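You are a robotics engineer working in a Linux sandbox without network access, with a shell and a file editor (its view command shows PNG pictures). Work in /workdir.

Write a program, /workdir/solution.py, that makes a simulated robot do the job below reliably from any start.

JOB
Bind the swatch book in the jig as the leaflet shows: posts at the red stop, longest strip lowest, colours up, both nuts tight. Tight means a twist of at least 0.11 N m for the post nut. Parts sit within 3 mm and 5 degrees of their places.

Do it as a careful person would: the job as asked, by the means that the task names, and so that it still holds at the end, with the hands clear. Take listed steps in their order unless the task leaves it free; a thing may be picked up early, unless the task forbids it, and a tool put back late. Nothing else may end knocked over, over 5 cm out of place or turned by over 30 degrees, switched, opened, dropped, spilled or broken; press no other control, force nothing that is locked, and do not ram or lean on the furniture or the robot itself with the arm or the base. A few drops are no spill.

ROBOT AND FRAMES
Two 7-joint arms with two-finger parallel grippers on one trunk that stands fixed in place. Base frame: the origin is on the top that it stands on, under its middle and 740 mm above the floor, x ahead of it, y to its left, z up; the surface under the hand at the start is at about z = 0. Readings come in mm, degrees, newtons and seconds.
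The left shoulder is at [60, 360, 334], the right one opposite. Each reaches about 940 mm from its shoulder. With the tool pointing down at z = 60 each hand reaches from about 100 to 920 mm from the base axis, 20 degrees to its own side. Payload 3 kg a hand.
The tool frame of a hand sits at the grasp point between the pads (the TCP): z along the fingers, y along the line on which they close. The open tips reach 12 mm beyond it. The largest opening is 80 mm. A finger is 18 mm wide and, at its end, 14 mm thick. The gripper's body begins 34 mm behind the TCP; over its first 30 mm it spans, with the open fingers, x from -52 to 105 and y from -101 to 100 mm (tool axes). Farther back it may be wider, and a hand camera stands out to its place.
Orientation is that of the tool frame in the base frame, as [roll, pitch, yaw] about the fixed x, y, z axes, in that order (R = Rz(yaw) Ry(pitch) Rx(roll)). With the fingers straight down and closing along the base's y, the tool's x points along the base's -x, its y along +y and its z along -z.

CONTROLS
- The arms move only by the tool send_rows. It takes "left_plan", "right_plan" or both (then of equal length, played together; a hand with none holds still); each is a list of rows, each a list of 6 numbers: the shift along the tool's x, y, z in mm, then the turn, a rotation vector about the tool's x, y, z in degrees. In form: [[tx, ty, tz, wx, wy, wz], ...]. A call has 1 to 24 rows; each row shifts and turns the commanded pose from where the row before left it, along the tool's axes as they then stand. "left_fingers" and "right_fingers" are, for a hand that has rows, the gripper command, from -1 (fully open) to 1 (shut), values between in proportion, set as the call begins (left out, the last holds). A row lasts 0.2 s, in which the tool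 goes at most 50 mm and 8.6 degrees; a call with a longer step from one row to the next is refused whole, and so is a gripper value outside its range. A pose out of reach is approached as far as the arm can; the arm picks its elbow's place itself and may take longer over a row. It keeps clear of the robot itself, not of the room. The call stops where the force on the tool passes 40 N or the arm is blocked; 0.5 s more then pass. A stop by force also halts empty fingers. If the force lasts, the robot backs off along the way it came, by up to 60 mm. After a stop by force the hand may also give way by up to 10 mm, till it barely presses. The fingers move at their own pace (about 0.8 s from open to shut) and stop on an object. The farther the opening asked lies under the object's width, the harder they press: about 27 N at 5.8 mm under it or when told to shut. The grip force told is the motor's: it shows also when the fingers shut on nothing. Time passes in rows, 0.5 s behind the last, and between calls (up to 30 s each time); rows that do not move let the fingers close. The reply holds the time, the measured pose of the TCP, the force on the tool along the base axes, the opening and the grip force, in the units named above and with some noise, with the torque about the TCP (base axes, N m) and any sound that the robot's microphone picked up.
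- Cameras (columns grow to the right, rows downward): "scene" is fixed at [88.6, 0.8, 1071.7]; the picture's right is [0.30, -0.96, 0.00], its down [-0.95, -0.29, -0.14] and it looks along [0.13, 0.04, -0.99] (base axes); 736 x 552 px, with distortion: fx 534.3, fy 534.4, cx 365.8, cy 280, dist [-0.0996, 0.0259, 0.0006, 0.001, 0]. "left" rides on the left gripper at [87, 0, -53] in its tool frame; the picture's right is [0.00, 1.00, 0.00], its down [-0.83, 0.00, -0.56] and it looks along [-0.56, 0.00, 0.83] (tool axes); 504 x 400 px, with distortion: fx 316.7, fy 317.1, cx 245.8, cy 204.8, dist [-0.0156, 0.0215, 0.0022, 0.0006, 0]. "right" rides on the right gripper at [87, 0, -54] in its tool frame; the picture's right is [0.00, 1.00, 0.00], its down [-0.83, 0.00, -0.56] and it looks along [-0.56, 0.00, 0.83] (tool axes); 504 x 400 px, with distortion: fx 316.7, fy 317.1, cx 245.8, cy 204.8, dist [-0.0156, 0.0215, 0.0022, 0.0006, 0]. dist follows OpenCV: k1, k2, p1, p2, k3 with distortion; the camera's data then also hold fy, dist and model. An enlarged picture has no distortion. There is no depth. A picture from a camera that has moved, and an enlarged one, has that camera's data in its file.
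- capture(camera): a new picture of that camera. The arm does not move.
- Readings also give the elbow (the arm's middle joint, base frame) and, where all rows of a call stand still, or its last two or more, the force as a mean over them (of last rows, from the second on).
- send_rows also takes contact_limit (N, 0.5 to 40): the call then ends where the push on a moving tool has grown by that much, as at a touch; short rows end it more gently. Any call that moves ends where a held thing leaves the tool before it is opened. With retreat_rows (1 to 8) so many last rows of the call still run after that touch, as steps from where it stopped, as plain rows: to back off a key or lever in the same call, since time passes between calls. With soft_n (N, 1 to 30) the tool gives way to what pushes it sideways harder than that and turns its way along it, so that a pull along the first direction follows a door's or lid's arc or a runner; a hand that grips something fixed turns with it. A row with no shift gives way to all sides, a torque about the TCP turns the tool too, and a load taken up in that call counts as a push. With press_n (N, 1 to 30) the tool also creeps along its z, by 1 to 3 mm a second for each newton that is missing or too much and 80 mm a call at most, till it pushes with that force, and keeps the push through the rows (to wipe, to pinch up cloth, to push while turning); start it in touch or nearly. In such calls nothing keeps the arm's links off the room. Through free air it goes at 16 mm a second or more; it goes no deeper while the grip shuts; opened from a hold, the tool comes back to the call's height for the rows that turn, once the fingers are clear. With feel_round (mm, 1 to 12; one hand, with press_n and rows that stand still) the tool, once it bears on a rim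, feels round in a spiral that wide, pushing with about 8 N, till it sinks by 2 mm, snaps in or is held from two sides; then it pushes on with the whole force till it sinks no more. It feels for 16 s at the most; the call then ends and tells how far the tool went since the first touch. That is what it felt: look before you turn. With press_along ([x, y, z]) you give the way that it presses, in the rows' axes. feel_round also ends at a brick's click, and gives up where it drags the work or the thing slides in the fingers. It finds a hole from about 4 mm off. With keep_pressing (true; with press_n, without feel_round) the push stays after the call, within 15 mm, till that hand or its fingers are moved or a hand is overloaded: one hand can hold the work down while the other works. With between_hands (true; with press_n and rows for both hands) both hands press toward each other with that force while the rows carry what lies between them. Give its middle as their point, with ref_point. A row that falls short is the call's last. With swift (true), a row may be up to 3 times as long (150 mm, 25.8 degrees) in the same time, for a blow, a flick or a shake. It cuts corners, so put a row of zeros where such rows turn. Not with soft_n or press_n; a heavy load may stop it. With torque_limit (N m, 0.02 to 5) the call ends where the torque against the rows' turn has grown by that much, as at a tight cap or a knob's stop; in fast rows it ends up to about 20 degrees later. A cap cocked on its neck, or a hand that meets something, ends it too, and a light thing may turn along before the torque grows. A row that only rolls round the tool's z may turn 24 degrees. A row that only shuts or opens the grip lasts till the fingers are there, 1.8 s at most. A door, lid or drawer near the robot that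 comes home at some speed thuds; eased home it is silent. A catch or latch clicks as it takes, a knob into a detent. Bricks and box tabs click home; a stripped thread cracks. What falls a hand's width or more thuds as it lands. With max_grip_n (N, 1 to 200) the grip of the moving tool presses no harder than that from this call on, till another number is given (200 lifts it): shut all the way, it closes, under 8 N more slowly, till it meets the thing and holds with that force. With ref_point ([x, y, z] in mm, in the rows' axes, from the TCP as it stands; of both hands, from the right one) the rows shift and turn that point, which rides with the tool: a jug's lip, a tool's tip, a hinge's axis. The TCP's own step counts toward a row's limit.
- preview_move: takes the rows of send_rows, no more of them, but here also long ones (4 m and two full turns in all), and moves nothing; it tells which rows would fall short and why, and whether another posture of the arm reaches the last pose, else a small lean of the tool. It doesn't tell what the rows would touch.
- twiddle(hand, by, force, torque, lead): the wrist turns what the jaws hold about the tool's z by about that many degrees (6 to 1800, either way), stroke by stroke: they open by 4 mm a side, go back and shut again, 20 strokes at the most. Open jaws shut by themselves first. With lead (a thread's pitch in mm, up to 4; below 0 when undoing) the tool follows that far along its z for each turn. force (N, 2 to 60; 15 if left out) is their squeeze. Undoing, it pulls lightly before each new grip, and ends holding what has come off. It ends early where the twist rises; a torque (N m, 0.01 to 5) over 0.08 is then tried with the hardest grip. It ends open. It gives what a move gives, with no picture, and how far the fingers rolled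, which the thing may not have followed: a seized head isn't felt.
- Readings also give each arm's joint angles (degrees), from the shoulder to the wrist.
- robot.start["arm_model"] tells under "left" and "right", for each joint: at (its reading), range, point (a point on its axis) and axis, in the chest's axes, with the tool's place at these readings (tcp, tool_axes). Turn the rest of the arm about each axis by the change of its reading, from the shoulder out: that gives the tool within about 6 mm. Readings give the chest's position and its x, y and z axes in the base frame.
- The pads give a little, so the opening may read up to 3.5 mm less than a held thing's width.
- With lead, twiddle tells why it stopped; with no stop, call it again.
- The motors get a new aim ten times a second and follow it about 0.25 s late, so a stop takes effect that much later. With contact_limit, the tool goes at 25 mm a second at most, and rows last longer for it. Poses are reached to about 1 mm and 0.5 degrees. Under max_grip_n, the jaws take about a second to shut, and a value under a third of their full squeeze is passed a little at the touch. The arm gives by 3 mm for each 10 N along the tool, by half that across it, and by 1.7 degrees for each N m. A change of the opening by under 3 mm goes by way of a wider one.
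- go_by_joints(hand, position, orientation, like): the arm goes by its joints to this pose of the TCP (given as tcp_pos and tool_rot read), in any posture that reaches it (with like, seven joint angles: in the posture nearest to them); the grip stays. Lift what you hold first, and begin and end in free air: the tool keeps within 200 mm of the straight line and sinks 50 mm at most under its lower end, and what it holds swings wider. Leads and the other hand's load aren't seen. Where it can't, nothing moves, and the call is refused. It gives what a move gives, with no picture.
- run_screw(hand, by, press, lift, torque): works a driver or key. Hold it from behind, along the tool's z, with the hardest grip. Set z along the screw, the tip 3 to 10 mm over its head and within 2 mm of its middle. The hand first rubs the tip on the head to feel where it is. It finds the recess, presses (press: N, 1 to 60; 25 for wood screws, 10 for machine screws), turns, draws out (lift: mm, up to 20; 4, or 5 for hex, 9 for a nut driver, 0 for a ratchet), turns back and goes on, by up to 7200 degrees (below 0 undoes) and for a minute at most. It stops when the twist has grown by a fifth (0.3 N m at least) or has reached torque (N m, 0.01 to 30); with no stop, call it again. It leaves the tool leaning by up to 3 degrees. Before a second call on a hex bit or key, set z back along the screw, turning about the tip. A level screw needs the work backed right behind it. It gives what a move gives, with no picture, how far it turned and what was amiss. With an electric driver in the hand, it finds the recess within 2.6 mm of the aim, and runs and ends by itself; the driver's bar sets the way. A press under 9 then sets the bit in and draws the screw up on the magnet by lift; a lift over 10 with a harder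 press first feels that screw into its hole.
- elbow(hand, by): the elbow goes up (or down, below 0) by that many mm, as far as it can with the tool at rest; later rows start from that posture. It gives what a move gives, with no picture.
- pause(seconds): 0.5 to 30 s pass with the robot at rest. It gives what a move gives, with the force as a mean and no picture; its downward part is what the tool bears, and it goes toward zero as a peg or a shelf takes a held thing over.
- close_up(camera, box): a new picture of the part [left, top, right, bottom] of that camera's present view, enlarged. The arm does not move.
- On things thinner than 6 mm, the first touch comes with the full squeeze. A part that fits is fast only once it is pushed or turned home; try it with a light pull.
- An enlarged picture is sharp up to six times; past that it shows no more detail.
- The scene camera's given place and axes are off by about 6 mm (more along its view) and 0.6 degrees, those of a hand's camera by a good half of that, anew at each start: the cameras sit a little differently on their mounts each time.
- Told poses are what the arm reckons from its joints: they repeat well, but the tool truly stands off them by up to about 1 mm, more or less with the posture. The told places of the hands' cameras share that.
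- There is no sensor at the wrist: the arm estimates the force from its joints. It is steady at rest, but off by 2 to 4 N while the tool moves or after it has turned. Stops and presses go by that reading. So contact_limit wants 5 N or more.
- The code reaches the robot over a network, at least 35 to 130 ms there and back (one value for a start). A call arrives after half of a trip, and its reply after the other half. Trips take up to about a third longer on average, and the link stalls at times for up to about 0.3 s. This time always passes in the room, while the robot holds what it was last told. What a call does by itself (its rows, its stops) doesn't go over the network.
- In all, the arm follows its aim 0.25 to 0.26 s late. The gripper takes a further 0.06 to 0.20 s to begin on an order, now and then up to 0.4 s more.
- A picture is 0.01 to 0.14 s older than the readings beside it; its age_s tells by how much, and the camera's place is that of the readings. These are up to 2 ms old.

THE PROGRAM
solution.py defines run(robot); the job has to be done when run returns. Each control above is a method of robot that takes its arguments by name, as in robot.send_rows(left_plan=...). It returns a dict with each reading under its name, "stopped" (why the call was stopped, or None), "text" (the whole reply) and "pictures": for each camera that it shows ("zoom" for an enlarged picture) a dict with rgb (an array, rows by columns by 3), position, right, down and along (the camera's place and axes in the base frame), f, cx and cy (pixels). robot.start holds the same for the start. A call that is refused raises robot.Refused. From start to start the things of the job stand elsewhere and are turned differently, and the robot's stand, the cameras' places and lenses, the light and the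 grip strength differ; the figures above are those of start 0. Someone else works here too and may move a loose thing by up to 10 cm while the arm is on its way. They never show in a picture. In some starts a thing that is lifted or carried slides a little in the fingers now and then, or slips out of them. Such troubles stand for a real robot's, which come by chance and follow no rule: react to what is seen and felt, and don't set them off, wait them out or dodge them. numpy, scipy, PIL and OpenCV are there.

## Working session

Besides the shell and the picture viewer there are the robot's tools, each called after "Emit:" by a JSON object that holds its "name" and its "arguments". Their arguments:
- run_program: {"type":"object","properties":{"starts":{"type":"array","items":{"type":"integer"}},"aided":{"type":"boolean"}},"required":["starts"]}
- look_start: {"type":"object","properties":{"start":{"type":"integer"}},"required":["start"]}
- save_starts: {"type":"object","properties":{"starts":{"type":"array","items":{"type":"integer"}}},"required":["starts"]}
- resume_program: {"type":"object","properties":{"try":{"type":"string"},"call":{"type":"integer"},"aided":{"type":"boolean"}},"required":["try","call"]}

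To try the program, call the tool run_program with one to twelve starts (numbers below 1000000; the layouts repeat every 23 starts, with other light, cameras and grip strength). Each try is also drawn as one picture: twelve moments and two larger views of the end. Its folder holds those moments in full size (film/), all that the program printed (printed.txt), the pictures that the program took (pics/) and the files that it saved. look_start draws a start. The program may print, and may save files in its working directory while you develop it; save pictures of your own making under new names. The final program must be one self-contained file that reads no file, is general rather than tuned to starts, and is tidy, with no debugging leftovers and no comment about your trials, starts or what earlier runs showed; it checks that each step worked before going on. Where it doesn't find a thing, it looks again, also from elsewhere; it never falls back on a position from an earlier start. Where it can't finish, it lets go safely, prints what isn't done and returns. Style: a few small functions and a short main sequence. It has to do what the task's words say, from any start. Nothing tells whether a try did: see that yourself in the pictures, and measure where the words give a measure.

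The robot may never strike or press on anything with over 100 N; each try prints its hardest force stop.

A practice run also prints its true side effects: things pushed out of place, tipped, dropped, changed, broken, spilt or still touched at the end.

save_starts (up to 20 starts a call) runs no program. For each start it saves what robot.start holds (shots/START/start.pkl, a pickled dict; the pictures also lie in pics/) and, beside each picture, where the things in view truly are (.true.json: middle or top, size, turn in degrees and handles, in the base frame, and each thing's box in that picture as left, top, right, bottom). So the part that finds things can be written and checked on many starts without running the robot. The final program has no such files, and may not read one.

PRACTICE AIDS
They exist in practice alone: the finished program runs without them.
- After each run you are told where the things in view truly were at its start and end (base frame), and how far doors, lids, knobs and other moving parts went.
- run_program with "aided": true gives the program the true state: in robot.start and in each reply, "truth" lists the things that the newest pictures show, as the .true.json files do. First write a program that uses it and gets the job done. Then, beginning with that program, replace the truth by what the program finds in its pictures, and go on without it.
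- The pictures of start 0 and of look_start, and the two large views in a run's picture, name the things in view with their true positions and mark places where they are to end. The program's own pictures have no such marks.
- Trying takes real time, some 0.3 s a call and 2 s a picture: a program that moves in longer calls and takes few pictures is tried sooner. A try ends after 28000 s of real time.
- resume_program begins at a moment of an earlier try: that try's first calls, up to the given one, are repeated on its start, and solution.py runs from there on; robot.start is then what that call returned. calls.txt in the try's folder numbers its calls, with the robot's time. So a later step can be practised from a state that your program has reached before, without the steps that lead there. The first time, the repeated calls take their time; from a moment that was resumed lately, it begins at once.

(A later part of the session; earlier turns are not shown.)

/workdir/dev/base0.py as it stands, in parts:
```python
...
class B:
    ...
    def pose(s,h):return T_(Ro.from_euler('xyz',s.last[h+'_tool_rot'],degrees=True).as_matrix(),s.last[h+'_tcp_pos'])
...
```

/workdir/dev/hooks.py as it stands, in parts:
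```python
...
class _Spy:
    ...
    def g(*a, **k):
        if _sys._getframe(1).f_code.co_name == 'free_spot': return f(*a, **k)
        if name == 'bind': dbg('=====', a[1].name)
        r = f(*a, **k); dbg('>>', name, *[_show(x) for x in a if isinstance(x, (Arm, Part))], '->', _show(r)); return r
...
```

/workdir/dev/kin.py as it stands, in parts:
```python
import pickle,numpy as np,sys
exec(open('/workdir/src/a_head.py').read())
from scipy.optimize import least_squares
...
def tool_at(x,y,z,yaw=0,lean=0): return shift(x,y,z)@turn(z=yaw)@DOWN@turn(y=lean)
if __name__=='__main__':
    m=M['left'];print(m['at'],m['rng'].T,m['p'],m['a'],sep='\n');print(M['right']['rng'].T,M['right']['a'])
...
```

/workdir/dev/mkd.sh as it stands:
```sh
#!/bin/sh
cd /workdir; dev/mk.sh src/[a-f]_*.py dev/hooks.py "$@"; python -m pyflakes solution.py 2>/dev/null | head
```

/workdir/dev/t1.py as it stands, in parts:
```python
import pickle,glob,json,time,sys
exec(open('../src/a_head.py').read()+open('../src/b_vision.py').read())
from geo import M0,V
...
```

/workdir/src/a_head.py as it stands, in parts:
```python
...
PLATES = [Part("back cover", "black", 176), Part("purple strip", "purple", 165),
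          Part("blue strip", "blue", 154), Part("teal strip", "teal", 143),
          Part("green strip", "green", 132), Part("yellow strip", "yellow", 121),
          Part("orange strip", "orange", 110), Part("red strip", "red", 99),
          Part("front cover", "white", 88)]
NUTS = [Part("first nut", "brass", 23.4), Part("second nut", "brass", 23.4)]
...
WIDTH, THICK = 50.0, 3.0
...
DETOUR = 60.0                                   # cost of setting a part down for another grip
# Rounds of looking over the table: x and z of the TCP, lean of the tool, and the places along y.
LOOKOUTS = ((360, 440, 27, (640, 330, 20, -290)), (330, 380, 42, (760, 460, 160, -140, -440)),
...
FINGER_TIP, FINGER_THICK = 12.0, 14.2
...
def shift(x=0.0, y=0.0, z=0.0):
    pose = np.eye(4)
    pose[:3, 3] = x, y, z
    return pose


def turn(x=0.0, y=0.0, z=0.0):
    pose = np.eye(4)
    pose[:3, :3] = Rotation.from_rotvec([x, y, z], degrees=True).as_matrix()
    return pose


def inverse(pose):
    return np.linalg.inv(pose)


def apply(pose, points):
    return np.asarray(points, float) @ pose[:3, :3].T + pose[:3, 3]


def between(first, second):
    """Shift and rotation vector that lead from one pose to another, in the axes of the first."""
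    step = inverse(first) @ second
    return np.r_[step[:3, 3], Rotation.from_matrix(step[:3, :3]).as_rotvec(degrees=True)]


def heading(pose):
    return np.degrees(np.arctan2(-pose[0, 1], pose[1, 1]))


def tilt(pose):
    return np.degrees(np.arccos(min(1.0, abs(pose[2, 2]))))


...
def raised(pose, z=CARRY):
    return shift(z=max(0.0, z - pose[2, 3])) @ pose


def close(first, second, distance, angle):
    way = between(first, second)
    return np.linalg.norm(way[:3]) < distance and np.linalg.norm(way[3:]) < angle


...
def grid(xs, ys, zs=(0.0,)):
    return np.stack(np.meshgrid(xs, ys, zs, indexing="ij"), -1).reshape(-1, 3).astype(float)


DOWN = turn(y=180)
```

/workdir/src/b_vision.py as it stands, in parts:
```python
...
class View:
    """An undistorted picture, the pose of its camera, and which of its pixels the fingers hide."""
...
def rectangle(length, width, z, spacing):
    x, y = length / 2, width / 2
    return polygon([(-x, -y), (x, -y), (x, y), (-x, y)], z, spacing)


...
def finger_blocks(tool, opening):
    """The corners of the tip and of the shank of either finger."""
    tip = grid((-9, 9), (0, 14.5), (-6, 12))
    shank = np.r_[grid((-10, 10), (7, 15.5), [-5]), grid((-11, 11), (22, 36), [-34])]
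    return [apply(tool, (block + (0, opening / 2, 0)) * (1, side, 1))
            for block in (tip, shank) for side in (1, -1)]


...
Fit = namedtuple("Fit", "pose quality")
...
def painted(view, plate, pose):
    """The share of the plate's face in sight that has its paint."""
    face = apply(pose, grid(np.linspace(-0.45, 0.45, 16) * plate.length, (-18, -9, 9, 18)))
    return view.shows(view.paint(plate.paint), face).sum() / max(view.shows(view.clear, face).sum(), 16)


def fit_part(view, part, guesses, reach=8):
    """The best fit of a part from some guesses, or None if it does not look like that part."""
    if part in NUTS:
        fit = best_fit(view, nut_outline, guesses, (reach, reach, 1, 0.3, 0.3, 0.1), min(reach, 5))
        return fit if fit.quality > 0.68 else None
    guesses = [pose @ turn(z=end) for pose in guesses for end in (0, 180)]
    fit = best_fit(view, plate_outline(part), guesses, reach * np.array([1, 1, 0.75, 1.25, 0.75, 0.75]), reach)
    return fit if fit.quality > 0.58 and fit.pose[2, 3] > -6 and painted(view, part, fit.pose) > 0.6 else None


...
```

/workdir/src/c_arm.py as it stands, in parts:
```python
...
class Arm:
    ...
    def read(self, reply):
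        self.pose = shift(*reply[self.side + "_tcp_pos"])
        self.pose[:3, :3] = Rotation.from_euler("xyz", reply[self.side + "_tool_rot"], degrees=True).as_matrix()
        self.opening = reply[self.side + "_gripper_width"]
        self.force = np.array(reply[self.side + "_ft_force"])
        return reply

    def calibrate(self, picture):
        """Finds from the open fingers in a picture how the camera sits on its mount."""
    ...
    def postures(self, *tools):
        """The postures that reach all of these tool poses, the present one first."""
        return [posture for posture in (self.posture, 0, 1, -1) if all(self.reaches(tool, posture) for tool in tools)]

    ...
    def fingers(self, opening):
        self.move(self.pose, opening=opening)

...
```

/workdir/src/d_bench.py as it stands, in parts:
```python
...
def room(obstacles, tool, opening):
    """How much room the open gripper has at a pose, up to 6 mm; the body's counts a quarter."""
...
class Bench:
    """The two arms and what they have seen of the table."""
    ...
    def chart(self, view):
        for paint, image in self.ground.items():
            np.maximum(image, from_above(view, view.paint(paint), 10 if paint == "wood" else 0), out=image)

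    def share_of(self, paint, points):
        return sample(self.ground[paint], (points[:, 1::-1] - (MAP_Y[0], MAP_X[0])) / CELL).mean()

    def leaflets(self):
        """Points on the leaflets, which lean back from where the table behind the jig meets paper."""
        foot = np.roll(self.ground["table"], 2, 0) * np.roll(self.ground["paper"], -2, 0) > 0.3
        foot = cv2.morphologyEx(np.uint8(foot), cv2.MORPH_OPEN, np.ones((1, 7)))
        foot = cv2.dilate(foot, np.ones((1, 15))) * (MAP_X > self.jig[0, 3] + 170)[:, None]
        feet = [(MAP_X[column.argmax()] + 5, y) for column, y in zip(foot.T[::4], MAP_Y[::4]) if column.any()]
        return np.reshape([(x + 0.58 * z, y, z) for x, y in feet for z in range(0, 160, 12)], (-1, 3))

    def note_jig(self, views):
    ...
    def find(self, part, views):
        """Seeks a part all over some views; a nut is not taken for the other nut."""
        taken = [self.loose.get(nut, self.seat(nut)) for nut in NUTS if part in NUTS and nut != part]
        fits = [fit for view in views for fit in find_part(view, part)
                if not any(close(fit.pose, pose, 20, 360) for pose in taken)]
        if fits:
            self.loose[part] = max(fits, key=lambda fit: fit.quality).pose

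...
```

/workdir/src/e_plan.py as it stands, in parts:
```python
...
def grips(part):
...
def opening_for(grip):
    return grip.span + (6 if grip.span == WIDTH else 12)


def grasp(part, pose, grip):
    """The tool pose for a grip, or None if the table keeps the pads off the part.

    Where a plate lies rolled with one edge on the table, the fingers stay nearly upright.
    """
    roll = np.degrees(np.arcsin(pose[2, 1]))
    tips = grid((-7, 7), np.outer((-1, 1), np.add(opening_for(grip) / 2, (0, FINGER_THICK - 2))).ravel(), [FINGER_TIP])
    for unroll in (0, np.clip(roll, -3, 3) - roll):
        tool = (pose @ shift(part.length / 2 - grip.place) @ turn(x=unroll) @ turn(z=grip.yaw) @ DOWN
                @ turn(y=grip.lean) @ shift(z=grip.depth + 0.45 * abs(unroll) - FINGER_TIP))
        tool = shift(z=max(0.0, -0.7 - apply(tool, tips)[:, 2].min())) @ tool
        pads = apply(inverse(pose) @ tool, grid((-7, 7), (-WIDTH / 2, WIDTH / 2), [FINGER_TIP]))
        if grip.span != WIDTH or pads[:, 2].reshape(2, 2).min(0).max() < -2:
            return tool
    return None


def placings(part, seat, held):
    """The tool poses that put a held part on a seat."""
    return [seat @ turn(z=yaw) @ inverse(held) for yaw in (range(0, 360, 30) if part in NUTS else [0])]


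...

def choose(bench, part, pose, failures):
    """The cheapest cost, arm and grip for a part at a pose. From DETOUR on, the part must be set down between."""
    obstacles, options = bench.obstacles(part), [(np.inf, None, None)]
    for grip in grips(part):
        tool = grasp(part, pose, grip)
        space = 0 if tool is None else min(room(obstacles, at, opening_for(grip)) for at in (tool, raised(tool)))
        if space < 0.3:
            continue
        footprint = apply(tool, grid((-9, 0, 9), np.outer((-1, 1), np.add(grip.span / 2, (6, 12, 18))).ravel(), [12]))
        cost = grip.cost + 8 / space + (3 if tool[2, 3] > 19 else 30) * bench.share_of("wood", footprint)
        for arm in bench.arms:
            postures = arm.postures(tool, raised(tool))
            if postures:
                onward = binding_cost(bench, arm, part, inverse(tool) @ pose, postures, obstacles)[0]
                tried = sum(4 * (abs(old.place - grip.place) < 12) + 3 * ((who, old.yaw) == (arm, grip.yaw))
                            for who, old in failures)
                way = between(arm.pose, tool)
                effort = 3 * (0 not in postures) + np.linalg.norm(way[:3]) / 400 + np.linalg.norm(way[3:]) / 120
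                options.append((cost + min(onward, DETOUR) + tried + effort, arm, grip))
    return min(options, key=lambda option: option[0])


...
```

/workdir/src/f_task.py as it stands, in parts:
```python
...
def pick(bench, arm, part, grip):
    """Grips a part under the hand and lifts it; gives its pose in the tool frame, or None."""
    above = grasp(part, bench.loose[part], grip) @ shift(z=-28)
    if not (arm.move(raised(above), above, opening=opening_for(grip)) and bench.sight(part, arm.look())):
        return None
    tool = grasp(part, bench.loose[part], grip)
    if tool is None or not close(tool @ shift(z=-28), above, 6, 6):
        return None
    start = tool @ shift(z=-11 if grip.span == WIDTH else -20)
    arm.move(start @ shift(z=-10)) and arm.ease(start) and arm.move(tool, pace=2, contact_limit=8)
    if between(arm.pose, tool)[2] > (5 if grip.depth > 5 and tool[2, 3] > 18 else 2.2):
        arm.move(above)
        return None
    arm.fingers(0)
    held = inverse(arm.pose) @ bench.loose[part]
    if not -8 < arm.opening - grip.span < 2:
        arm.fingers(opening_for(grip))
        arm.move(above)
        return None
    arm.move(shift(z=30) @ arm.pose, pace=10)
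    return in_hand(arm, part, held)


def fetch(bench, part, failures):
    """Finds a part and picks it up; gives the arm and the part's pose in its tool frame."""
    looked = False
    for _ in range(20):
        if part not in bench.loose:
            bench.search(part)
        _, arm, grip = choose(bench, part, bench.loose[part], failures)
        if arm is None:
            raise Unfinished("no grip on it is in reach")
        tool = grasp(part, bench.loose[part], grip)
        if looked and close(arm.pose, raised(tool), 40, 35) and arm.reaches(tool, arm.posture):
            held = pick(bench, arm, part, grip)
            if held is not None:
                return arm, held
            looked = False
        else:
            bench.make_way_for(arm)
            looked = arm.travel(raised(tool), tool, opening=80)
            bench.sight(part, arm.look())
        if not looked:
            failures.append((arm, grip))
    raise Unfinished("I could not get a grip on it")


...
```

```bash
cd /workdir && cat > dev/t3.py <<'EOF'
import pickle,sys,glob,time,numpy as np
for f in sorted(glob.glob('/workdir/src/[a-f]_*.py')): exec(compile(open(f).read(),f,'exec'))
np.set_printoptions(precision=1,suppress=True,linewidth=200)
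def PV(T): return None if T is None else np.r_[T[:3, 3], heading(T), tilt(T)]
class Rb: pass
def load(s):
    r=Rb();r.start=pickle.load(open(f'/workdir/shots/{s}/start.pkl','rb'))
    b=Bench(r);L=pickle.load(open(f'/workdir/runs/006_start{s}/log.pkl','rb'));views=[]
    for l in L[:4]:
        arm=b.arms[l['hand']=='right'];arm.pose=l['pose']
        if not arm.calibrated:arm.calibrate(l['pic'])
        views.append(View(l['pic'],arm.pose@arm.mount,arm.balance,finger_blocks(arm.pose,80)));b.chart(views[-1])
    b.note_jig(views)
    for p in PLATES+NUTS:b.find(p,views)
    return b
if __name__=='__main__':
  for s in map(int,sys.argv[1:]):
    t=time.time();b=load(s);lf=b.leaflets();lf=lf[lf[:,2]==0]
    print('==',s,PV(b.jig),'t',round(time.time()-t,1),[a.calibrated for a in b.arms],'leaf',lf[::6,:2].astype(int).tolist())
    for p in PLATES+NUTS:
        if p not in b.loose:print('  missing',p.name);continue
        t=time.time();c,a,g=choose(b,p,b.loose[p],[])
        tool=grasp(p,b.loose[p],g) if a else None
        print('  ',p.name[:6],PV(b.loose[p]),round(c,1),a and a.side,g and tuple(g[:4]),a and set(a.postures(tool,raised(tool))),a and 'tilt %.0f'%tilt(tool),round(time.time()-t,1))
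        del b.loose[p];b.bound.append(p)
EOF
python dev/t3.py 0 2 3 6 10
```

```text
== 0 [270.4  -2.3   0.   89.9   0. ] t 12.7 [True, True] leaf [[512, -700], [512, -640], [610, -380], [605, -320], [510, -190], [510, -130], [510, -70], [510, -10], [510, 50], [510, 110], [510, 170], [615, 230]]
   back c [194.1  55.9  11.5 111.2   6.3] -1.2 right (np.float64(42.0), -90, 0, -10) {0} tilt 6 0.5
   purple [ 309.5 -379.4   10.5 -171.1    5.6] 7.1 left (44, 180, 0, 7) {0} tilt 6 0.4
   blue s [242.  378.4  13.1 170.5   8.6] 10.7 right (84, 0, 0, 7) {0} tilt 9 0.3
   teal s [ 269.5  221.8   12.4 -180.     1.5] 13.0 right (52, 0, 0, 3) {0} tilt 1 0.3
   green  [ 269.8  296.7   13.8 -179.7    0.7] 12.1 right (52, 0, 0, 3) {0} tilt 1 0.3
   yellow [ 270.9 -227.4   15.6 -179.9    1. ] 7.9 left (52, 180, 0, 7) {0} tilt 1 0.3
   orange [ 271.1 -302.6   15.4 -180.     1.4] 7.7 left (52, 180, 0, 7) {0} tilt 1 0.2
   red st [270.6 151.2  13.  178.1   0.3] 13.4 right (52, 0, 0, 3) {0} tilt 0 0.2
   front  [ 181.7 -130.5    7.3  151.7    2.3] 3.9 left (52, 180, 0, 7) {0} tilt 2 0.2
   first  [ 373.3 -266.9   -0.1   -0.     0. ] 3.3 right (11.7, 300, 0, -6) {0, 1, -1} tilt 0 0.2
   second [ 482.  -250.    -0.1   -0.     0. ] 3.9 right (11.7, 30, 0, -6) {0} tilt 0 0.1
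== 2 [271.5 301.5   0.   90.1   0. ] t 12.5 [True, True] leaf [[515, -700], [515, -640], [515, -580], [515, -450], [512, -390], [512, -330], [515, -270], [607, -20], [512, 100], [510, 160], [510, 220], [510, 280], [510, 340], [510, 400], [510, 460], [510, 520]]
   back c [389.6 274.6  14.7 -35.9   9.6] 0.4 right (np.float64(42.0), 90, 0, -10) {0} tilt 10 0.6
   purple [322.8 -80.5  11.5 174.1   6.1] 5.6 right (52, 0, 0, 7) {0} tilt 6 0.5
   blue s [275.8 699.6  12.9 176.2   1.5] 8.9 left (36, 180, 0, 7) {0, -1} tilt 1 0.4
   teal s [237.3 525.8   8.8 177.8   8. ] 11.4 left (52, 0, 0, 7) {1, -1} tilt 8 0.3
   green  [ 270.4  600.6   12.  -179.8    5.2] 16.3 left (52, 180, 0, 3) {1, -1} tilt 5 0.4
   yellow [ 271.8   76.6   13.6 -179.9    3.3] 11.7 right (52, 0, 0, 3) {0} tilt 3 0.3
   orange [ 271.9    1.2   13.  -180.     3.4] 11.6 right (52, 0, 0, 3) {0} tilt 3 0.3
   red st [277.8 450.1  12.5 179.2   1.5] 21.7 left (52, 0, 0, 3) {1, -1} tilt 2 0.2
   front  [ 271.7  152.3   12.7 -179.9    2.8] 11.9 right (52, 0, 0, 3) {0} tilt 3 0.2
   first  [359.9 144.   -0.   -0.    0. ] 3.5 right (11.7, 0, 0, -6) {0} tilt 0 0.2
   second [474.2  71.3  -0.1  -0.    0. ] 4.2 right (11.7, 30, 0, -6) {0} tilt 0 0.1
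== 3 [267.9 400.1   0.   89.8   0. ] t 11.8 [True, True] leaf [[515, -500], [512, -440], [512, -380], [512, -320], [512, -260], [512, -200], [595, -140], [607, 80], [502, 140], [500, 200], [497, 260], [495, 320], [492, 380], [490, 440], [487, 500], [487, 560]]
   back c [425.  592.9  11.3 -92.1   1.5] 7.5 left (np.float64(42.0), 90, 0, -10) {0} tilt 2 0.4
   purple [ 335.7  -11.7    7.8 -160.6   14. ] inf None None None None 0.0
   blue s [ 226.7  805.6   12.  -171.4   22.7] inf None None None None 0.0
   teal s [268.1 625.   12.8 179.9   0.8] 12.3 left (52, 180, 0, 3) {0, -1} tilt 1 0.3
   green  [266.3 711.5  13.2 178.6   1.8] 19.2 left (52, 180, 0, 3) {0} tilt 2 0.3
   yellow [ 271.7  176.7   14.8 -179.7    1.9] 17.8 right (92, 0, 0, 3) {0} tilt 2 0.2
   orange [ 268.   111.2   13.6 -179.5    2.6] 15.3 right (92, 0, 0, 3) {0} tilt 3 0.3
   red st [268.1 549.9  13.9 179.8   1. ] 17.9 left (52, 180, 0, 3) {1, -1} tilt 1 0.2
   front  [ 383.5  283.5    9.6 -167.     2.6] 13.0 left (52, 180, 0, 7) {0, 1} tilt 3 0.2
   first  [372.5 146.   -0.1  -0.    0. ] 6.4 left (11.7, 30, 0, -6) {0, 1} tilt 0 0.1
   second [444.6 205.2  -0.   -0.    0. ] 12.1 left (11.7, 0, 0, -6) {0} tilt 0 0.0
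== 6 [271.9 302.    0.   90.    0. ] t 13.7 [True, True] leaf [[510, -700], [510, -640], [510, -580], [512, -460], [512, -400], [512, -340], [512, -280], [607, -40], [617, 20], [502, 120], [502, 180], [500, 240], [497, 300], [497, 360], [497, 420], [495, 480], [572, 540]]
   back c [420.4 259.6  14.   93.5  20.2] 7.5 left (np.float64(42.0), -90, 0, -10) {0} tilt 20 0.4
   purple [ 335.  -100.8    9.6  169.9    5.7] 7.6 right (36, 0, 0, 7) {0} tilt 6 0.6
   blue s [256.7 679.8  13.9 179.2   0.8] 6.4 left (52, 180, 0, 7) {0, -1} tilt 1 0.5
   teal s [223.4 532.2  10.6 179.3   8.8] 17.6 left (52, 0, 0, 7) {1, -1} tilt 9 0.4
   green  [ 271.2  600.8   10.9 -179.8    1.4] 15.8 left (52, 180, 0, 3) {1, -1} tilt 1 0.4
   yellow [271.1  76.4  14.1 179.8   3.6] 7.8 right (52, 0, 0, 7) {0} tilt 4 0.4
   orange [271.    1.2  13.5 179.8   2.7] 11.6 right (52, 0, 0, 3) {0} tilt 3 0.4
   red st [ 275.2  458.2   12.3 -176.3    0.9] 21.2 left (52, 0, 0, 3) {1, -1} tilt 1 0.2
   front  [ 244.9  151.7   10.8 -179.7   12.3] 11.0 right (52, 0, 0, 3) {0} tilt 12 0.3
   first  [379.5 128.9  -0.1  -0.    0. ] 3.6 right (11.7, 330, 0, -6) {0} tilt 0 0.2
   second [452.  122.3  -0.1   0.    0. ] 3.7 right (11.7, 0, 0, -6) {0} tilt 0 0.1
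== 10 [269.1  99.9   0.   90.    0. ] t 14.4 [True, True] leaf [[505, -700], [505, -640], [617, -400], [602, -260], [602, -200], [530, -70], [465, -10], [467, 50], [475, 110], [480, 170], [490, 230], [497, 290], [502, 350], [507, 410]]
   back c [375.8 215.6  14.2 -69.8   4.3] -1.1 right (np.float64(42.0), 90, 0, -10) {0} tilt 4 0.5
   purple [ 273.9 -311.1   12.5 -165.9   12.6] 9.9 left (84, 180, 0, 7) {0} tilt 13 0.4
   blue s [ 214.4  514.4    9.5 -177.8   17.4] inf None None None None 0.1
   teal s [ 268.8  324.5   12.9 -180.     1.1] 11.3 right (52, 0, 0, 3) {0} tilt 1 0.3
   green  [ 267.4  402.8   13.  -178.3    1.6] 12.1 right (52, 0, 0, 3) {0} tilt 2 0.2
   yellow [ 265.  -126.8   15.6  179.6    1.9] 10.9 left (84, 180, 0, 7) {0} tilt 2 0.3
   orange [ 266.9 -199.9   12.9  179.7    3.1] 13.8 left (84, 180, 0, 3) {0} tilt 3 0.3
   red st [269.2 249.5  15.  179.9   1.6] 13.8 right (52, 0, 0, 3) {0} tilt 2 0.2
   front  [271.1 -52.9  14.4 176.2   0.9] 6.5 right (52, 0, 0, 7) {0, -1} tilt 1 0.2
   first  [ 468.9 -155.6   -0.1    0.     0. ] 3.2 right (11.7, 30, 0, -6) {0} tilt 0 0.1
   second [ 411.6 -247.6   -0.1    0.     0. ] 3.2 right (11.7, 330, 0, -6) {0, 1} tilt 0 0.2
```

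```bash
cd /workdir && python - <<'EOF'
p=open('src/e_plan.py').read()
a=p.index('def grasp(');b=p.index('def placings(')
p=p[:a]+'''def finger_tips(opening):
    """Points on the end faces of the fingers."""
    return grid((-7, 0, 7), np.outer((-1, 1), opening / 2 + np.array([0, 6, 12])).ravel(), [FINGER_TIP])


def bite(pose, tool):
    """How far the pads reach below the top of a plate, on the worse side."""
    pads = apply(inverse(pose) @ tool, grid((-7, 7), (-24, 24), [FINGER_TIP]))
    return -pads[:, 2].reshape(2, 2).min(0).max()


def grasp(part, pose, grip):
    """The tool pose for a grip, as deep as the table allows.

    Where a plate lies rolled with one edge on the table, the fingers stay nearly upright.
    """
    roll = np.degrees(np.arcsin(pose[2, 1]))
    for unroll in (0, np.clip(roll, -3, 3) - roll):
        tool = (pose @ shift(part.length / 2 - grip.place) @ turn(x=unroll) @ turn(z=grip.yaw) @ DOWN
                @ turn(y=grip.lean) @ shift(z=grip.depth + 0.45 * abs(unroll) - FINGER_TIP))
        tool = shift(z=max(0.0, -0.7 - apply(tool, finger_tips(opening_for(grip)))[:, 2].min())) @ tool
        if grip.span != WIDTH or bite(pose, tool) > 2.5:
            break
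    return tool


'''+p[b:]
a=p.index('def choose(');b=p.index('        for arm in bench.arms:')
p=p[:a]+'''def gripping_cost(bench, obstacles, pose, grip, tool):
    """How risky a grip is; BLOCKED or more if the fingers cannot get to it."""
    space = min(room(obstacles, at, opening_for(grip)) for at in (tool, raised(tool)))
    tips = apply(tool, finger_tips(opening_for(grip) + 4))
    below_racks = tips[:, 2].min() + min(grip.depth, bite(pose, tool)) < 12
    blocked = space < 0.3 or (grip.span == WIDTH and bite(pose, tool) < 1.8)
    return grip.cost + 8 / max(space, 0.3) + (40 if below_racks else 3) * bench.share_of("wood", tips) + BLOCKED * blocked


def choose(bench, part, pose, failures):
    """The cheapest cost, arm and grip for a part at a pose. From DETOUR on, the part must be set down between."""
    obstacles, options = bench.obstacles(part), [(np.inf, None, None)]
    for grip in grips(part):
        tool = grasp(part, pose, grip)
        cost = gripping_cost(bench, obstacles, pose, grip, tool)
'''+p[b:]
open('src/e_plan.py','w').write(p)
h=open('src/a_head.py').read()
h=h.replace('''# Rounds of''','''BLOCKED = 1000.0                                # cost of a grip that the fingers cannot get to
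# Rounds of''')
open('src/a_head.py','w').write(h)
v=open('src/b_vision.py').read()
v=v.replace('''    return fit if fit.quality > 0.58 and fit.pose[2, 3] > -6 and painted(view, part, fit.pose) > 0.6 else None
''','''    if fit.quality < 0.58 or fit.pose[2, 3] < -6 or painted(view, part, fit.pose) < 0.6:
        return None
    lowest = apply(fit.pose, rectangle(part.length, WIDTH, -THICK, 3)[:, :3])[:, 2].min()
    return Fit(shift(z=max(0.0, -lowest)) @ fit.pose, fit.quality)
''')
open('src/b_vision.py','w').write(v)
t=open('src/f_task.py').read()
t=t.replace('''        _, arm, grip = choose(bench, part, bench.loose[part], failures)
        if arm is None:''','''        cost, arm, grip = choose(bench, part, bench.loose[part], failures)
        if arm is None or (looked and cost >= BLOCKED):''').replace("if tool is None or not close(tool @","if not close(tool @")
open('src/f_task.py','w').write(t)
EOF
python dev/t3.py 3 10 | grep -E "purple|blue"; dev/mkd.sh
```

```text
   purple [ 335.7  -11.7    9.4 -160.6   14. ] 65.8 right (76, 180, 0, 7) {0} tilt 3 0.5
   blue s [ 226.7  805.6   12.9 -171.4   22.7] 63.1 left (52, 180, 0, 7) {0} tilt 3 0.4
   purple [ 273.9 -311.1   12.5 -165.9   12.6] 14.2 right (44, 0, 0, 7) {1, -1} tilt 13 0.4
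   blue s [ 214.4  514.4   10.5 -177.8   17.4] 68.3 left (52, 0, 0, 7) {1, -1} tilt 3 0.3
```

Emit:
{"name": "run_program", "arguments": {"starts": [5,7,0], "aided": true}}

```text
start 5: the program ran to its end; ended at 1022 s after 631 calls; force stops 5, the hardest at 58 N; side effects: none; picture: runs/009_start5/film.png
truly, at the start (base frame, mm): back cover middle [414.0, 214.0, 19.0], turned -60.0 degrees; colour strip middle [390.0, -400.0, 2.0], turned 7.0 degrees; colour strip middle [386.0, 372.0, 2.0], turned 0.0 degrees; colour strip middle [270.0, 225.0, 14.0], turned 0.0 degrees; colour strip middle [270.0, 300.0, 14.0], turned 0.0 degrees; colour strip middle [267.0, -221.0, 14.0], turned 1.0 degrees; colour strip middle [270.0, -300.0, 14.0], turned 0.0 degrees; colour strip middle [270.0, 150.0, 14.0], turned 0.0 degrees; front cover middle [154.0, -83.0, 2.0], turned 5.0 degrees; post nut middle [411.0, -188.0, 12.0], turned 4.0 degrees; post nut middle [467.0, -313.0, 12.0], turned 127.0 degrees; green ink can middle [635.0, -330.0, 46.0], turned -87.0 degrees; leaflet middle [606.0, -15.0, 133.0], turned -88.0 degrees; orange ink can middle [645.0, -465.0, 46.0], turned -80.0 degrees; keeper bar middle [335.0, -510.0, 15.0], turned 0.0 degrees
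truly, at the end (base frame, mm): back cover middle [269.0, 0.0, 35.0], turned -90.0 degrees; colour strip middle [270.0, 6.0, 22.0], turned -90.0 degrees; colour strip middle [270.0, 11.0, 24.0], turned -90.0 degrees; colour strip middle [269.0, 16.0, 27.0], turned -91.0 degrees; colour strip middle [269.0, 21.0, 30.0], turned -90.0 degrees; colour strip middle [270.0, 27.0, 33.0], turned -90.0 degrees; colour strip middle [269.0, 33.0, 36.0], turned -90.0 degrees; colour strip middle [270.0, 39.0, 39.0], turned -91.0 degrees; front cover middle [270.0, 43.0, 42.0], turned -90.0 degrees; post nut middle [411.0, -188.0, 12.0], turned 4.0 degrees; post nut middle [269.0, 72.0, 56.0], turned 0.0 degrees; leaflet middle [606.0, -15.0, 133.0], turned -88.0 degrees
Stopped at the second nut: I could not get a grip on it. Not in place: second nut.

start 7: the program ran to its end; ended at 61 s after 27 calls; force stops 0; side effects: book back is still touched; picture: runs/009_start7/film.png
truly, at the start (base frame, mm): back cover middle [411.0, 401.0, 19.0], turned -43.0 degrees; colour strip middle [192.0, -101.0, 9.0], turned 18.0 degrees; colour strip middle [229.0, 697.0, 11.0], turned 5.0 degrees; colour strip middle [272.0, 532.0, 14.0], turned 0.0 degrees; colour strip middle [270.0, 600.0, 14.0], turned 0.0 degrees; colour strip middle [270.0, 75.0, 14.0], turned 0.0 degrees; colour strip middle [264.0, 8.0, 14.0], turned -2.0 degrees; colour strip middle [258.0, 449.0, 14.0], turned 5.0 degrees; front cover middle [270.0, 150.0, 14.0], turned 0.0 degrees; post nut middle [409.0, 153.0, 12.0], turned 79.0 degrees; post nut middle [361.0, 169.0, 12.0], turned 136.0 degrees; green ink can middle [635.0, -30.0, 46.0], turned -87.0 degrees; leaflet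 middle [604.0, 300.0, 133.0], turned -90.0 degrees; orange ink can middle [645.0, -165.0, 46.0], turned -80.0 degrees
truly, at the end (base frame, mm): back cover middle [279.0, 648.0, 293.0], turned -30.0 degrees; colour strip middle [192.0, -101.0, 9.0], turned 18.0 degrees; colour strip middle [229.0, 697.0, 11.0], turned 5.0 degrees; colour strip middle [272.0, 532.0, 14.0], turned 0.0 degrees; colour strip middle [270.0, 600.0, 14.0], turned 0.0 degrees; colour strip middle [270.0, 75.0, 14.0], turned 0.0 degrees; colour strip middle [264.0, 8.0, 14.0], turned -2.0 degrees; colour strip middle [258.0, 449.0, 14.0], turned 5.0 degrees; front cover middle [270.0, 150.0, 14.0], turned 0.0 degrees; post nut middle [409.0, 153.0, 12.0], turned 79.0 degrees; post nut middle [361.0, 169.0, 12.0], turned 136.0 degrees; rubber wheel middle [403.0, -691.0, 22.0], turned -90.0 degrees; brush wheel middle [403.0, -611.0, 22.0], turned -90.0 degrees; plastic ball middle [197.0, -367.0, 16.0], turned -90.0 degrees
Stopped at the back cover: it found no way there; nothing moved. Not in place: back cover, purple strip, blue strip, teal strip, green strip, yellow strip, orange strip, red strip, front cover, first nut, second nut.

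start 0: the program crashed; ended at 199 s after 117 calls; force stops 0; side effects: book blue is still touched; picture: runs/009_start0/film.png
truly, at the start (base frame, mm): back cover middle [192.0, 58.0, 24.0], turned -69.0 degrees; colour strip middle [309.0, -377.0, 13.0], turned 9.0 degrees; colour strip middle [243.0, 382.0, 13.0], turned -10.0 degrees; colour strip middle [270.0, 223.0, 14.0], turned 0.0 degrees; colour strip middle [270.0, 300.0, 14.0], turned 0.0 degrees; colour strip middle [270.0, -225.0, 14.0], turned 0.0 degrees; colour strip middle [270.0, -300.0, 14.0], turned 0.0 degrees; colour strip middle [271.0, 153.0, 14.0], turned -2.0 degrees; front cover middle [180.0, -129.0, 2.0], turned -28.0 degrees; post nut middle [372.0, -265.0, 12.0], turned 149.0 degrees; post nut middle [482.0, -248.0, 12.0], turned 140.0 degrees; green ink can middle [635.0, -330.0, 46.0], turned -87.0 degrees; orange ink can middle [645.0, -465.0, 46.0], turned -80.0 degrees; leaflet middle [603.0, 0.0, 133.0], turned -90.0 degrees; keeper bar middle [335.0, -510.0, 15.0], turned 0.0 degrees; thumb nut middle [400.0, -590.0, 13.0], turned -180.0 degrees
truly, at the end (base frame, mm): back cover middle [270.0, 1.0, 35.0], turned -90.0 degrees; colour strip middle [270.0, 6.0, 22.0], turned -90.0 degrees; colour strip middle [200.0, 531.0, 125.0], turned 39.0 degrees; colour strip middle [270.0, 223.0, 14.0], turned 0.0 degrees; colour strip middle [270.0, 300.0, 14.0], turned 0.0 degrees; colour strip middle [270.0, -225.0, 14.0], turned 0.0 degrees; colour strip middle [270.0, -300.0, 14.0], turned 0.0 degrees; colour strip middle [271.0, 153.0, 14.0], turned -2.0 degrees; front cover middle [180.0, -129.0, 2.0], turned -28.0 degrees; post nut middle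 [372.0, -265.0, 12.0], turned 149.0 degrees; post nut middle [482.0, -248.0, 12.0], turned 140.0 degrees; plastic ball middle [197.0, -667.0, 16.0], turned -90.0 degrees; steel ball middle [197.0, -625.0, 16.0], turned -90.0 degrees; glass ball middle [197.0, -583.0, 16.0], turned -90.0 degrees; thumb nut middle [400.0, -658.0, 13.0], turned -180.0 degrees; thumb nut middle [400.0, -590.0, 13.0], turned -180.0 degrees
Stopped at the blue strip: it found no way there; nothing moved. Not in place: blue strip, teal strip, green strip, yellow strip, orange strip, red strip, front cover, first nut, second nut.
Traceback (most recent call last):
  File "solution.py", line 1060, in run
    try: _run(_Spy(robot))
         ~~~~^^^^^^^^^^^^^
  File "solution.py", line 990, in run
    bench.make_way_for(None)
    ~~~~~~~~~~~~~~~~~~^^^^^^
  File "solution.py", line 602, in make_way_for
    other.travel(other.rest)
    ~~~~~~~~~~~~^^^^^^^^^^^^
  File "solution.py", line 560, in travel
    if not self.change_posture(0 if self.posture else posture, target):
           ~~~~~~~~~~~~~~~~~~~^^^^^^^^^^^^^^^^^^^^^^^^^^^^^^^^^^^^^^^^
  File "solution.py", line 551, in change_posture
    reply = self.read(self.robot.go_by_joints(hand=self.side, position=end[:3, 3].tolist(),
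                      ~~~~~~~~~~~~~~~~~~~~~~~^^^^^^^^^^^^^^^^^^^^^^^^^^^^^^^^^^^^^^^^^^^^^^
  File "solution.py", line 1006, in f
    try: r = getattr(s._r, n)(**k)
             ~~~~~~~~~~~~~~~~^^^^^
Refused: it found no way there; nothing moved
```

```bash
cd /workdir; cat > dev/lg.sh <<'EOF'
#!/bin/bash
# lg.sh rundir from to [width]: log lines by call number, compacted
awk -v a=$2 -v b=$3 '{n=substr($1,2)+0; if(n>=a&&n<=b)print}' /workdir/runs/$1/log.txt | sed -E "s/the commanded pose now lies[^\"']*//; s/the force on the tool changed by as much as was asked/LIMIT/; s/, / /g; s/ +/ /g; s/\[ /[/g; s/<bind//; s/'s line as far along as the tool got//" | cut -c1-${4:-220}
EOF
chmod +x dev/lg.sh; grep -E ">>|=====" runs/009_start5/log.txt | grep -v -E "choose|>> bind" | sed -E 's/ +/ /g' | cut -c1-110 | head -60; dev/lg.sh 009_start7 20 27; dev/lg.sh 009_start0 112 117
```

```text
[0 0s] ===== back cover
[25 57s] >> pick left0 back cover -> [ -0.32 -45.88 21.01 -90. 0.37]
[27 60s] >> look_at_book left0 back cover -> [ -0.97 -45.76 21.64 -90.4 0.29]
[34 72s] >> lay_in_jig left0 back cover -> True
[37 75s] >> is_seated left0 back cover -> True
[37 75s] ===== purple strip
[52 101s] >> pick right0 purple strip -> [-1.41 0.12 9.89 0.06 0.58]
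[54 106s] >> look_at_book right0 purple strip -> [-1.1 0.03 9.8 0.02 0.53]
[61 114s] >> thread right0 purple strip -> True
[64 117s] >> is_seated right0 purple strip -> False
[77 129s] >> pick right0 purple strip -> [30.46 0.12 10. 0.25 0.49]
[79 130s] >> look_at_book right0 purple strip -> [30.69 0.06 9.96 0.24 0.82]
[86 138s] >> thread right0 purple strip -> True
[89 141s] >> is_seated right0 purple strip -> True
[89 141s] ===== blue strip
[106 168s] >> pick left1 blue strip -> [-24.23 0.17 9.6 179.88 0.51]
[108 172s] >> look_at_book left1 blue strip -> [-23.93 0.09 9.7 179.95 0.14]
[115 180s] >> thread left1 blue strip -> True
[118 183s] >> is_seated left1 blue strip -> True
[118 183s] ===== teal strip
[144 229s] >> pick left-1 teal strip -> [36.4 0.1 3.6 0.16 0.56]
[146 233s] >> look_at_book left-1 teal strip -> [36.43 0.35 3.71 0.17 0.39]
[153 240s] >> thread left-1 teal strip -> True
[156 242s] >> is_seated left-1 teal strip -> True
[156 242s] ===== green strip
[172 270s] >> pick right0 green strip -> None
[183 279s] >> pick right0 green strip -> None
[196 292s] >> pick right0 green strip -> [13.86 0.16 10.11 0.61 0.59]
[198 295s] >> look_at_book right0 green strip -> [13.95 0.33 10.07 0.58 0.38]
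[205 302s] >> thread right0 green strip -> True
[208 305s] >> is_seated right0 green strip -> True
[208 305s] ===== yellow strip
[224 332s] >> pick left0 yellow strip -> [ -8.59 0.03 9.61 -179.66 0.13]
[226 336s] >> look_at_book left0 yellow strip -> [ -8.56 0.02 9.63 -179.64 0.17]
[233 343s] >> thread left0 yellow strip -> True
[236 346s] >> is_seated left0 yellow strip -> True
[236 346s] ===== orange strip
[249 361s] >> pick left0 orange strip -> [ -2.49 0.02 5.38 -179.88 0.23]
[251 366s] >> look_at_book left0 orange strip -> [ -2.92 0.1 5.6 -179.98 0.16]
[258 373s] >> thread left0 orange strip -> True
[261 375s] >> is_seated left0 orange strip -> True
[261 375s] ===== red strip
[277 402s] >> pick right0 red strip -> [-2.54 0.13 5.13 0.23 0.42]
[279 406s] >> look_at_book right0 red strip -> [-1.38 0.33 3. -0.08 2.99]
[286 412s] >> thread right0 red strip -> True
[289 415s] >> is_seated right0 red strip -> True
[289 415s] ===== front cover
[305 439s] >> pick left0 front cover -> [ 6.84 0.11 9.75 179.79 0.35]
[307 443s] >> look_at_book left0 front cover -> [ 6.84 0.11 9.75 179.79 0.35]
[314 450s] >> thread left0 front cover -> True
[317 452s] >> is_seated left0 front cover -> True
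[317 452s] ===== first nut
[334 476s] >> pick right0 first nut -> [ 0.49 0.06 18.05 59.9 0.11]
[336 480s] >> look_at_book right0 first nut -> [ 0.38 0.06 18.17 59.9 0.11]
[346 613s] >> screw_on right0 first nut -> True
[349 615s] >> is_seated right0 first nut -> True
[349 615s] ===== second nut
[20 50s] ease<pick l [376.7 431.4 45.6] [179.8 -0.2 -133.2] F [-0.8 -0.6 1.5] w 70.0 q [21 12 -22 165 42 7 4] 
[21 53s] pick<fetch l [377.3 433.1 25.8] [179.7 0.3 -133.1] F [-0.3 -0.5 -1.4] w 70.0 q [10 17 -10 162 54 3 -6] {'contact_limit': 8} 
[22 54s] fingers<pick l [377.3 433.0 25.9] [179.6 0.3 -133.1] F [-0.3 -0.3 -1.2] w 57.1 q [11 17 -10 162 53 3 -6] 
[23 56s] pick<fetch l [376.9 433.0 55.5] [179.6 0.3 -133.1] F [0.5 0.1 -3.9] w 57.1 q [27 9 -30 166 34 7 10] 
[24 56s] FIT in_hand back cover view 24 [410.4 401.51 33.34 136.88 0.35] q 0.91 moved [0.41 -0.54 0.2 0.07 0.02 -0.01]
[24 56s] >> pick left0 back cover -> [0.76 -46.54 22.03 -89.98 0.4 ]
[25 59s] change_posture<travel<look_at_book l [271.9 612.9 139.6] [-180.0 -0.4 -95.6] F [0.3 -1.2 -2.6] w 57.1 q [0 -22 -60 166 -39 32 61] 
[26 59s] REFUSED go_by_joints it found no way there; nothing moved
[27 61s] travel<make_way_for l [239.8 670.9 300.0] [179.8 0.0 -120.0] F [-1.8 -1.3 -2.1] w 57.1 q [-7 -48 -49 152 -38 69 31] 
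[27 61s] cpu 16.163531534999997
[112 194s] pick<fetch l [257.9 378.1 55.2] [179.2 -11.7 170.6] F [-1.1 1.3 -0.7] w 49.1 q [-37 24 46 157 135 -26 -137] 
[113 194s] FIT in_hand blue strip view 113 [241.18 381.23 43.97 170.08 7.84] q 0.92 moved [-0.18 0.21 -0.31 0.86 -0.33 -0.14]
[113 194s] >> pick left1 blue strip -> [14.38 0.15 14.45 -179.53 19.55]
[113 194s] >> free_spot left1 blue strip -> [400. 360. 3. 90. 0.]
[114 198s] change_posture<travel<set_down l [212.5 540.1 140.9] [179.7 0.1 -141.3] F [-1.8 -2.9 -0.6] w 49.1 q [-148 8 105 155 163 -28 -169] 
[115 198s] REFUSED go_by_joints it found no way there; nothing moved
[116 199s] change_posture<travel<make_way_for l [210.6 539.5 139.7] [-179.9 0.0 -140.8] F [-1.2 -1.7 -0.2] w 49.1 q [-147 9 103 155 162 -28 -168] 
[117 199s] REFUSED go_by_joints it found no way there; nothing moved
[117 199s] cpu 28.159224593999998
```

```bash
cd /workdir && dev/lg.sh 009_start5 336 349 520 | grep -v "ease<"; dev/lg.sh 009_start5 350 385 200 | grep -v "ease<" | head -30; grep -n "force on the tool pass\|passed\|40 N\|overload" runs/009_start5/log.txt | cut -c1-250 | head
```

```text
[336 480s] FIT in_hand first nut view 336 [268.71 110.66 66.34 90. 0.38] q 0.85 moved [0.05 0.09 -0.11 -0. 0. -0. ]
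[336 480s] FIT look_at_book view 336 [270.2 0.63 18.92 89.93 0. ] q 0.71 moved [0.94 0.09 -0.08 -0. 0. -0.03]
[336 480s] >> look_at_book right0 first nut -> [0.38 0.06 18.17 59.9 0.11]
[341 486s] screw_on r [270.1 72.7 66.8] [179.8 0.1 -30.2] F [0.3 -0.8 0.1] w 22.7 q [50 20 12 140 -11 21 -78] {'contact_limit': 8} ["stopped in row 8 (right hand): LIMIT; "]
[343 550s] screw_on r [269.6 72.1 64.5] [-179.8 -0.3 108.8] F [8.5 0.4 -1.6] w 37.3 q [90 22 -22 140 23 22 119] {'by': 1800 'force': 15 'torque': 0.16 'lead': 1.0} ['fingers rolled: 1120.0' 'strokes: 7']
[345 613s] screw_on r [269.7 71.5 61.9] [179.7 -0.5 108.2] F [8.1 -0.4 -2.2] w 37.3 q [90 22 -22 140 24 21 119] {'by': 1800 'force': 15 'torque': 0.16 'lead': 1.0} ['fingers rolled: 900.0' 'strokes: 6']
[346 613s] >> screw_on right0 first nut -> True
[347 614s] fingers<let_go r [269.7 71.5 61.9] [179.7 -0.5 108.2] F [8.3 -0.3 -2.2] w 46.2 q [90 22 -22 140 24 21 119] 
[348 615s] let_go r [269.5 71.7 90.2] [179.7 -0.6 108.2] F [6.6 0.0 -3.1] w 46.2 q [99 18 -32 141 24 25 119] 
[349 615s] FIT sight first nut view 349 [269.24 71.79 43.66 89.93 0.02] q 0.85 moved [-0.84 1.05 0.75 0.02 0. 0. ]
[349 615s] >> is_seated right0 first nut -> True
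[349 615s] >> bind first nut -> None
[349 615s] ===== second nut
[349 615s] >> choose second nut -> (2.9 right0 (11.7 300 0 -6 23.4 0))
[350 618s] travel<fetch r [282.0 48.6 89.9] [179.7 -0.4 77.8] F [6.1 -1.3 -3.5] w 79.9 q [138 46 -70 138 67 46 119] ["right hand out of reach approached as far as the arm can: row 7 (row 7: the arm wo
[351 618s] FIT sight second nut view 351 [411.68 -188.69 0.22 -0. 0.02] q 0.00 moved [0. 0. 0. -0. -0. 0.]
[352 619s] travel<make_way_for<search r [282.0 48.5 89.8] [179.6 -0.3 77.9] F [6.0 -1.0 -3.9] w 79.9 q [138 46 -70 138 67 46 119] ["right hand out of reach approached as far as the arm can: row 2 (row
[353 622s] travel<search<fetch l [360.1 639.1 440.3] [179.8 -27.0 179.8] F [2.2 -1.5 -5.9] w 79.9 q [-43 -13 7 116 -14 99 -36] 
[355 623s] travel<make_way_for<search r [282.1 48.4 89.8] [179.6 -0.3 77.9] F [6.4 -1.2 -3.4] w 79.9 q [138 46 -70 138 67 46 119] ["right hand out of reach approached as far as the arm can: row 2 (row
[356 626s] travel<search<fetch l [360.4 330.4 440.1] [180.0 -26.9 -179.7] F [3.7 -2.7 -5.6] w 79.9 q [-30 -32 26 128 10 108 -9] 
[358 630s] travel<make_way_for<search l [239.9 672.1 299.2] [-179.9 -0.2 -119.9] F [3.2 -6.1 -5.7] w 79.9 q [-61 -31 0 154 0 57 0] 
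[359 631s] travel<search<fetch r [282.2 48.5 90.8] [179.6 -0.3 77.9] F [9.0 -0.6 -3.9] w 79.9 q [138 46 -70 138 67 46 119] ["right hand out of reach approached as far as the arm can: row 2 (row 2: the
[361 632s] travel<search<fetch r [282.2 48.5 90.8] [179.6 -0.3 77.9] F [9.1 -0.9 -3.7] w 79.9 q [138 46 -70 138 67 46 119] ["right hand out of reach approached as far as the arm can: row 2 (row 2: the
[362 632s] FIT find_part second nut view 354 [291.03 389.65 0.03 -0. 0. ] q 0.60 moved [1.03 -2.85 0.03 0. 0. -0. ]
[362 632s] FIT find_part second nut view 357 [266. 45.61 0.01 0. 0.01] q 0.83 moved [1. 3.11 0.01 0.01 0. 0. ]
[362 632s] >> choose second nut -> (1032.8 right0 (11.7 120 0 -6 23.4 0))
[363 634s] travel<fetch r [282.2 48.5 90.8] [179.6 -0.3 77.9] F [9.4 -1.0 -3.4] w 79.9 q [138 46 -70 138 67 46 119] ["right hand out of reach approached as far as the arm can: row 2 (row 2: the arm wo
[364 634s] FIT sight second nut view 364 [264.71 46.61 0.04 0. 0.01] q 0.32 moved [-1.28 1. 0.03 0. 0. -0. ]
[365 635s] travel<make_way_for<search r [282.2 48.5 90.8] [179.6 -0.3 77.9] F [9.6 -1.0 -3.5] w 79.9 q [138 46 -70 138 67 46 119] ["right hand out of reach approached as far as the arm can: row 2 (row
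[366 638s] travel<search<fetch l [361.0 639.5 440.6] [-179.8 -27.0 179.9] F [2.7 -1.8 -5.3] w 79.9 q [-46 -13 10 116 -14 99 -36] 
[368 639s] travel<make_way_for<search r [282.2 48.6 90.8] [179.6 -0.3 77.9] F [9.7 -0.8 -2.5] w 79.9 q [138 46 -70 138 67 46 119] ["right hand out of reach approached as far as the arm can: row 2 (row
[369 641s] travel<search<fetch l [359.0 329.2 437.9] [179.7 -27.2 179.9] F [0.8 -1.4 -4.0] w 79.9 q [-33 -33 29 128 10 108 -11] 
[371 645s] travel<make_way_for<search l [239.8 672.0 299.5] [-180.0 -0.1 -120.0] F [3.1 -7.4 -5.2] w 79.9 q [-64 -32 4 154 2 57 -2] 
[372 646s] travel<search<fetch r [282.3 48.4 90.8] [179.6 -0.3 77.9] F [9.1 0.6 -4.4] w 79.9 q [138 45 -70 138 67 46 119] ["right hand out of reach approached as far as the arm can: row 2 (row 2: the 
[374 647s] travel<search<fetch r [282.3 48.5 90.8] [179.6 -0.3 77.9] F [8.8 0.6 -4.1] w 79.9 q [138 45 -70 138 67 46 119] ["right hand out of reach approached as far as the arm can: row 2 (row 2: the 
[375 647s] FIT find_part second nut view 370 [266.43 45.17 -0.01 -0. 0.01] q 0.83 moved [1.43 2.67 -0.01 -0. 0.01 -0. ]
[375 647s] >> choose second nut -> (1037.7 left0 (11.7 120 0 -6 23.4 0))
[376 649s] travel<make_way_for<fetch r [282.3 48.5 90.8] [179.6 -0.3 77.9] F [9.0 0.6 -4.3] w 79.9 q [138 45 -70 138 67 46 119] ["right hand out of reach approached as far as the arm can: row 2 (row 2
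[377 654s] travel<fetch l [376.1 268.0 176.2] [179.9 -0.4 63.2] F [0.9 1.6 1.6] w 79.9 q [7 -22 11 168 7 34 -105] 
[378 658s] travel<fetch l [324.5 162.6 144.3] [-179.9 -0.1 18.3] F [1.4 1.9 -0.2] w 79.9 q [103 -47 -80 163 -66 52 -80] ['left hand out of reach approached as far as the arm can: row 6 (row 6: the arm
[379 658s] FIT sight second nut view 379 [263.72 44.63 0.07 -0. 0.01] q 0.35 moved [-2.71 -0.54 0.07 0. 0. -0. ]
[380 659s] travel<make_way_for<search r [282.2 48.5 90.8] [179.6 -0.3 77.9] F [9.4 0.2 -3.3] w 79.9 q [138 45 -70 138 67 46 119] ["right hand out of reach approached as far as the arm can: row 2 (row 
[381 665s] travel<search<fetch l [358.0 640.2 440.3] [180.0 -26.9 -179.8] F [2.5 -3.1 -4.6] w 79.9 q [38 -31 -58 114 -32 111 -14] 
[383 666s] travel<make_way_for<search r [282.2 48.6 90.7] [179.6 -0.3 77.9] F [7.6 1.2 -3.5] w 79.9 q [138 45 -70 138 67 46 119] ["right hand out of reach approached as far as the arm can: row 2 (row 
590:[458 763s]    travel<fetch<bind l [313.8, 150.8, 138.5] [-179.5, -0.4, 101.5] F [-16.3, -8.1, -0.7] w 77.0 q [96, -27, -68, 166, -46, 35, -7]  ['left hand out of reach, approached as far as the arm can: row 23 (row 23: the arm would meet the othe
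650:[529 872s]    travel<fetch<bind l [322.4, 160.7, 141.7] [-179.5, -0.6, 126.1] F [3.0, 7.7, 2.3] w 73.7 q [95, -29, -69, 165, -48, 37, 16]  ['stops so far: 2, the hardest at 54 N', 'stopped in row 23 (left hand): the force on the tool passed its l
701:[585 951s]    travel<fetch<bind l [318.4, 157.4, 140.4] [-179.5, -0.2, 149.4] F [2.8, 2.6, -1.4] w 74.0 q [88, -23, -61, 167, -40, 32, 34]  ['left hand out of reach, approached as far as the arm can: row 21 (row 21: the arm would meet the other a
728:[613 991s]    travel<fetch<bind l [302.9, 127.7, 128.7] [178.0, 1.6, -5.7] F [-0.5, 0.5, 1.6] w 79.9 q [114, -62, -88, 161, -77, 63, -94]  ['left hand out of reach, approached as far as the arm can: row 10 (row 10: the arm would meet the other ar
742:[628 1016s]    travel<fetch<bind l [282.5, 107.9, 112.8] [-178.1, 1.6, 108.0] F [1.1, 2.4, -1.7] w 79.9 q [115, -20, -80, 165, -44, 24, 6]  ['left hand out of reach, approached as far as the arm can: row 3 (row 3: the arm would meet the other arm
```

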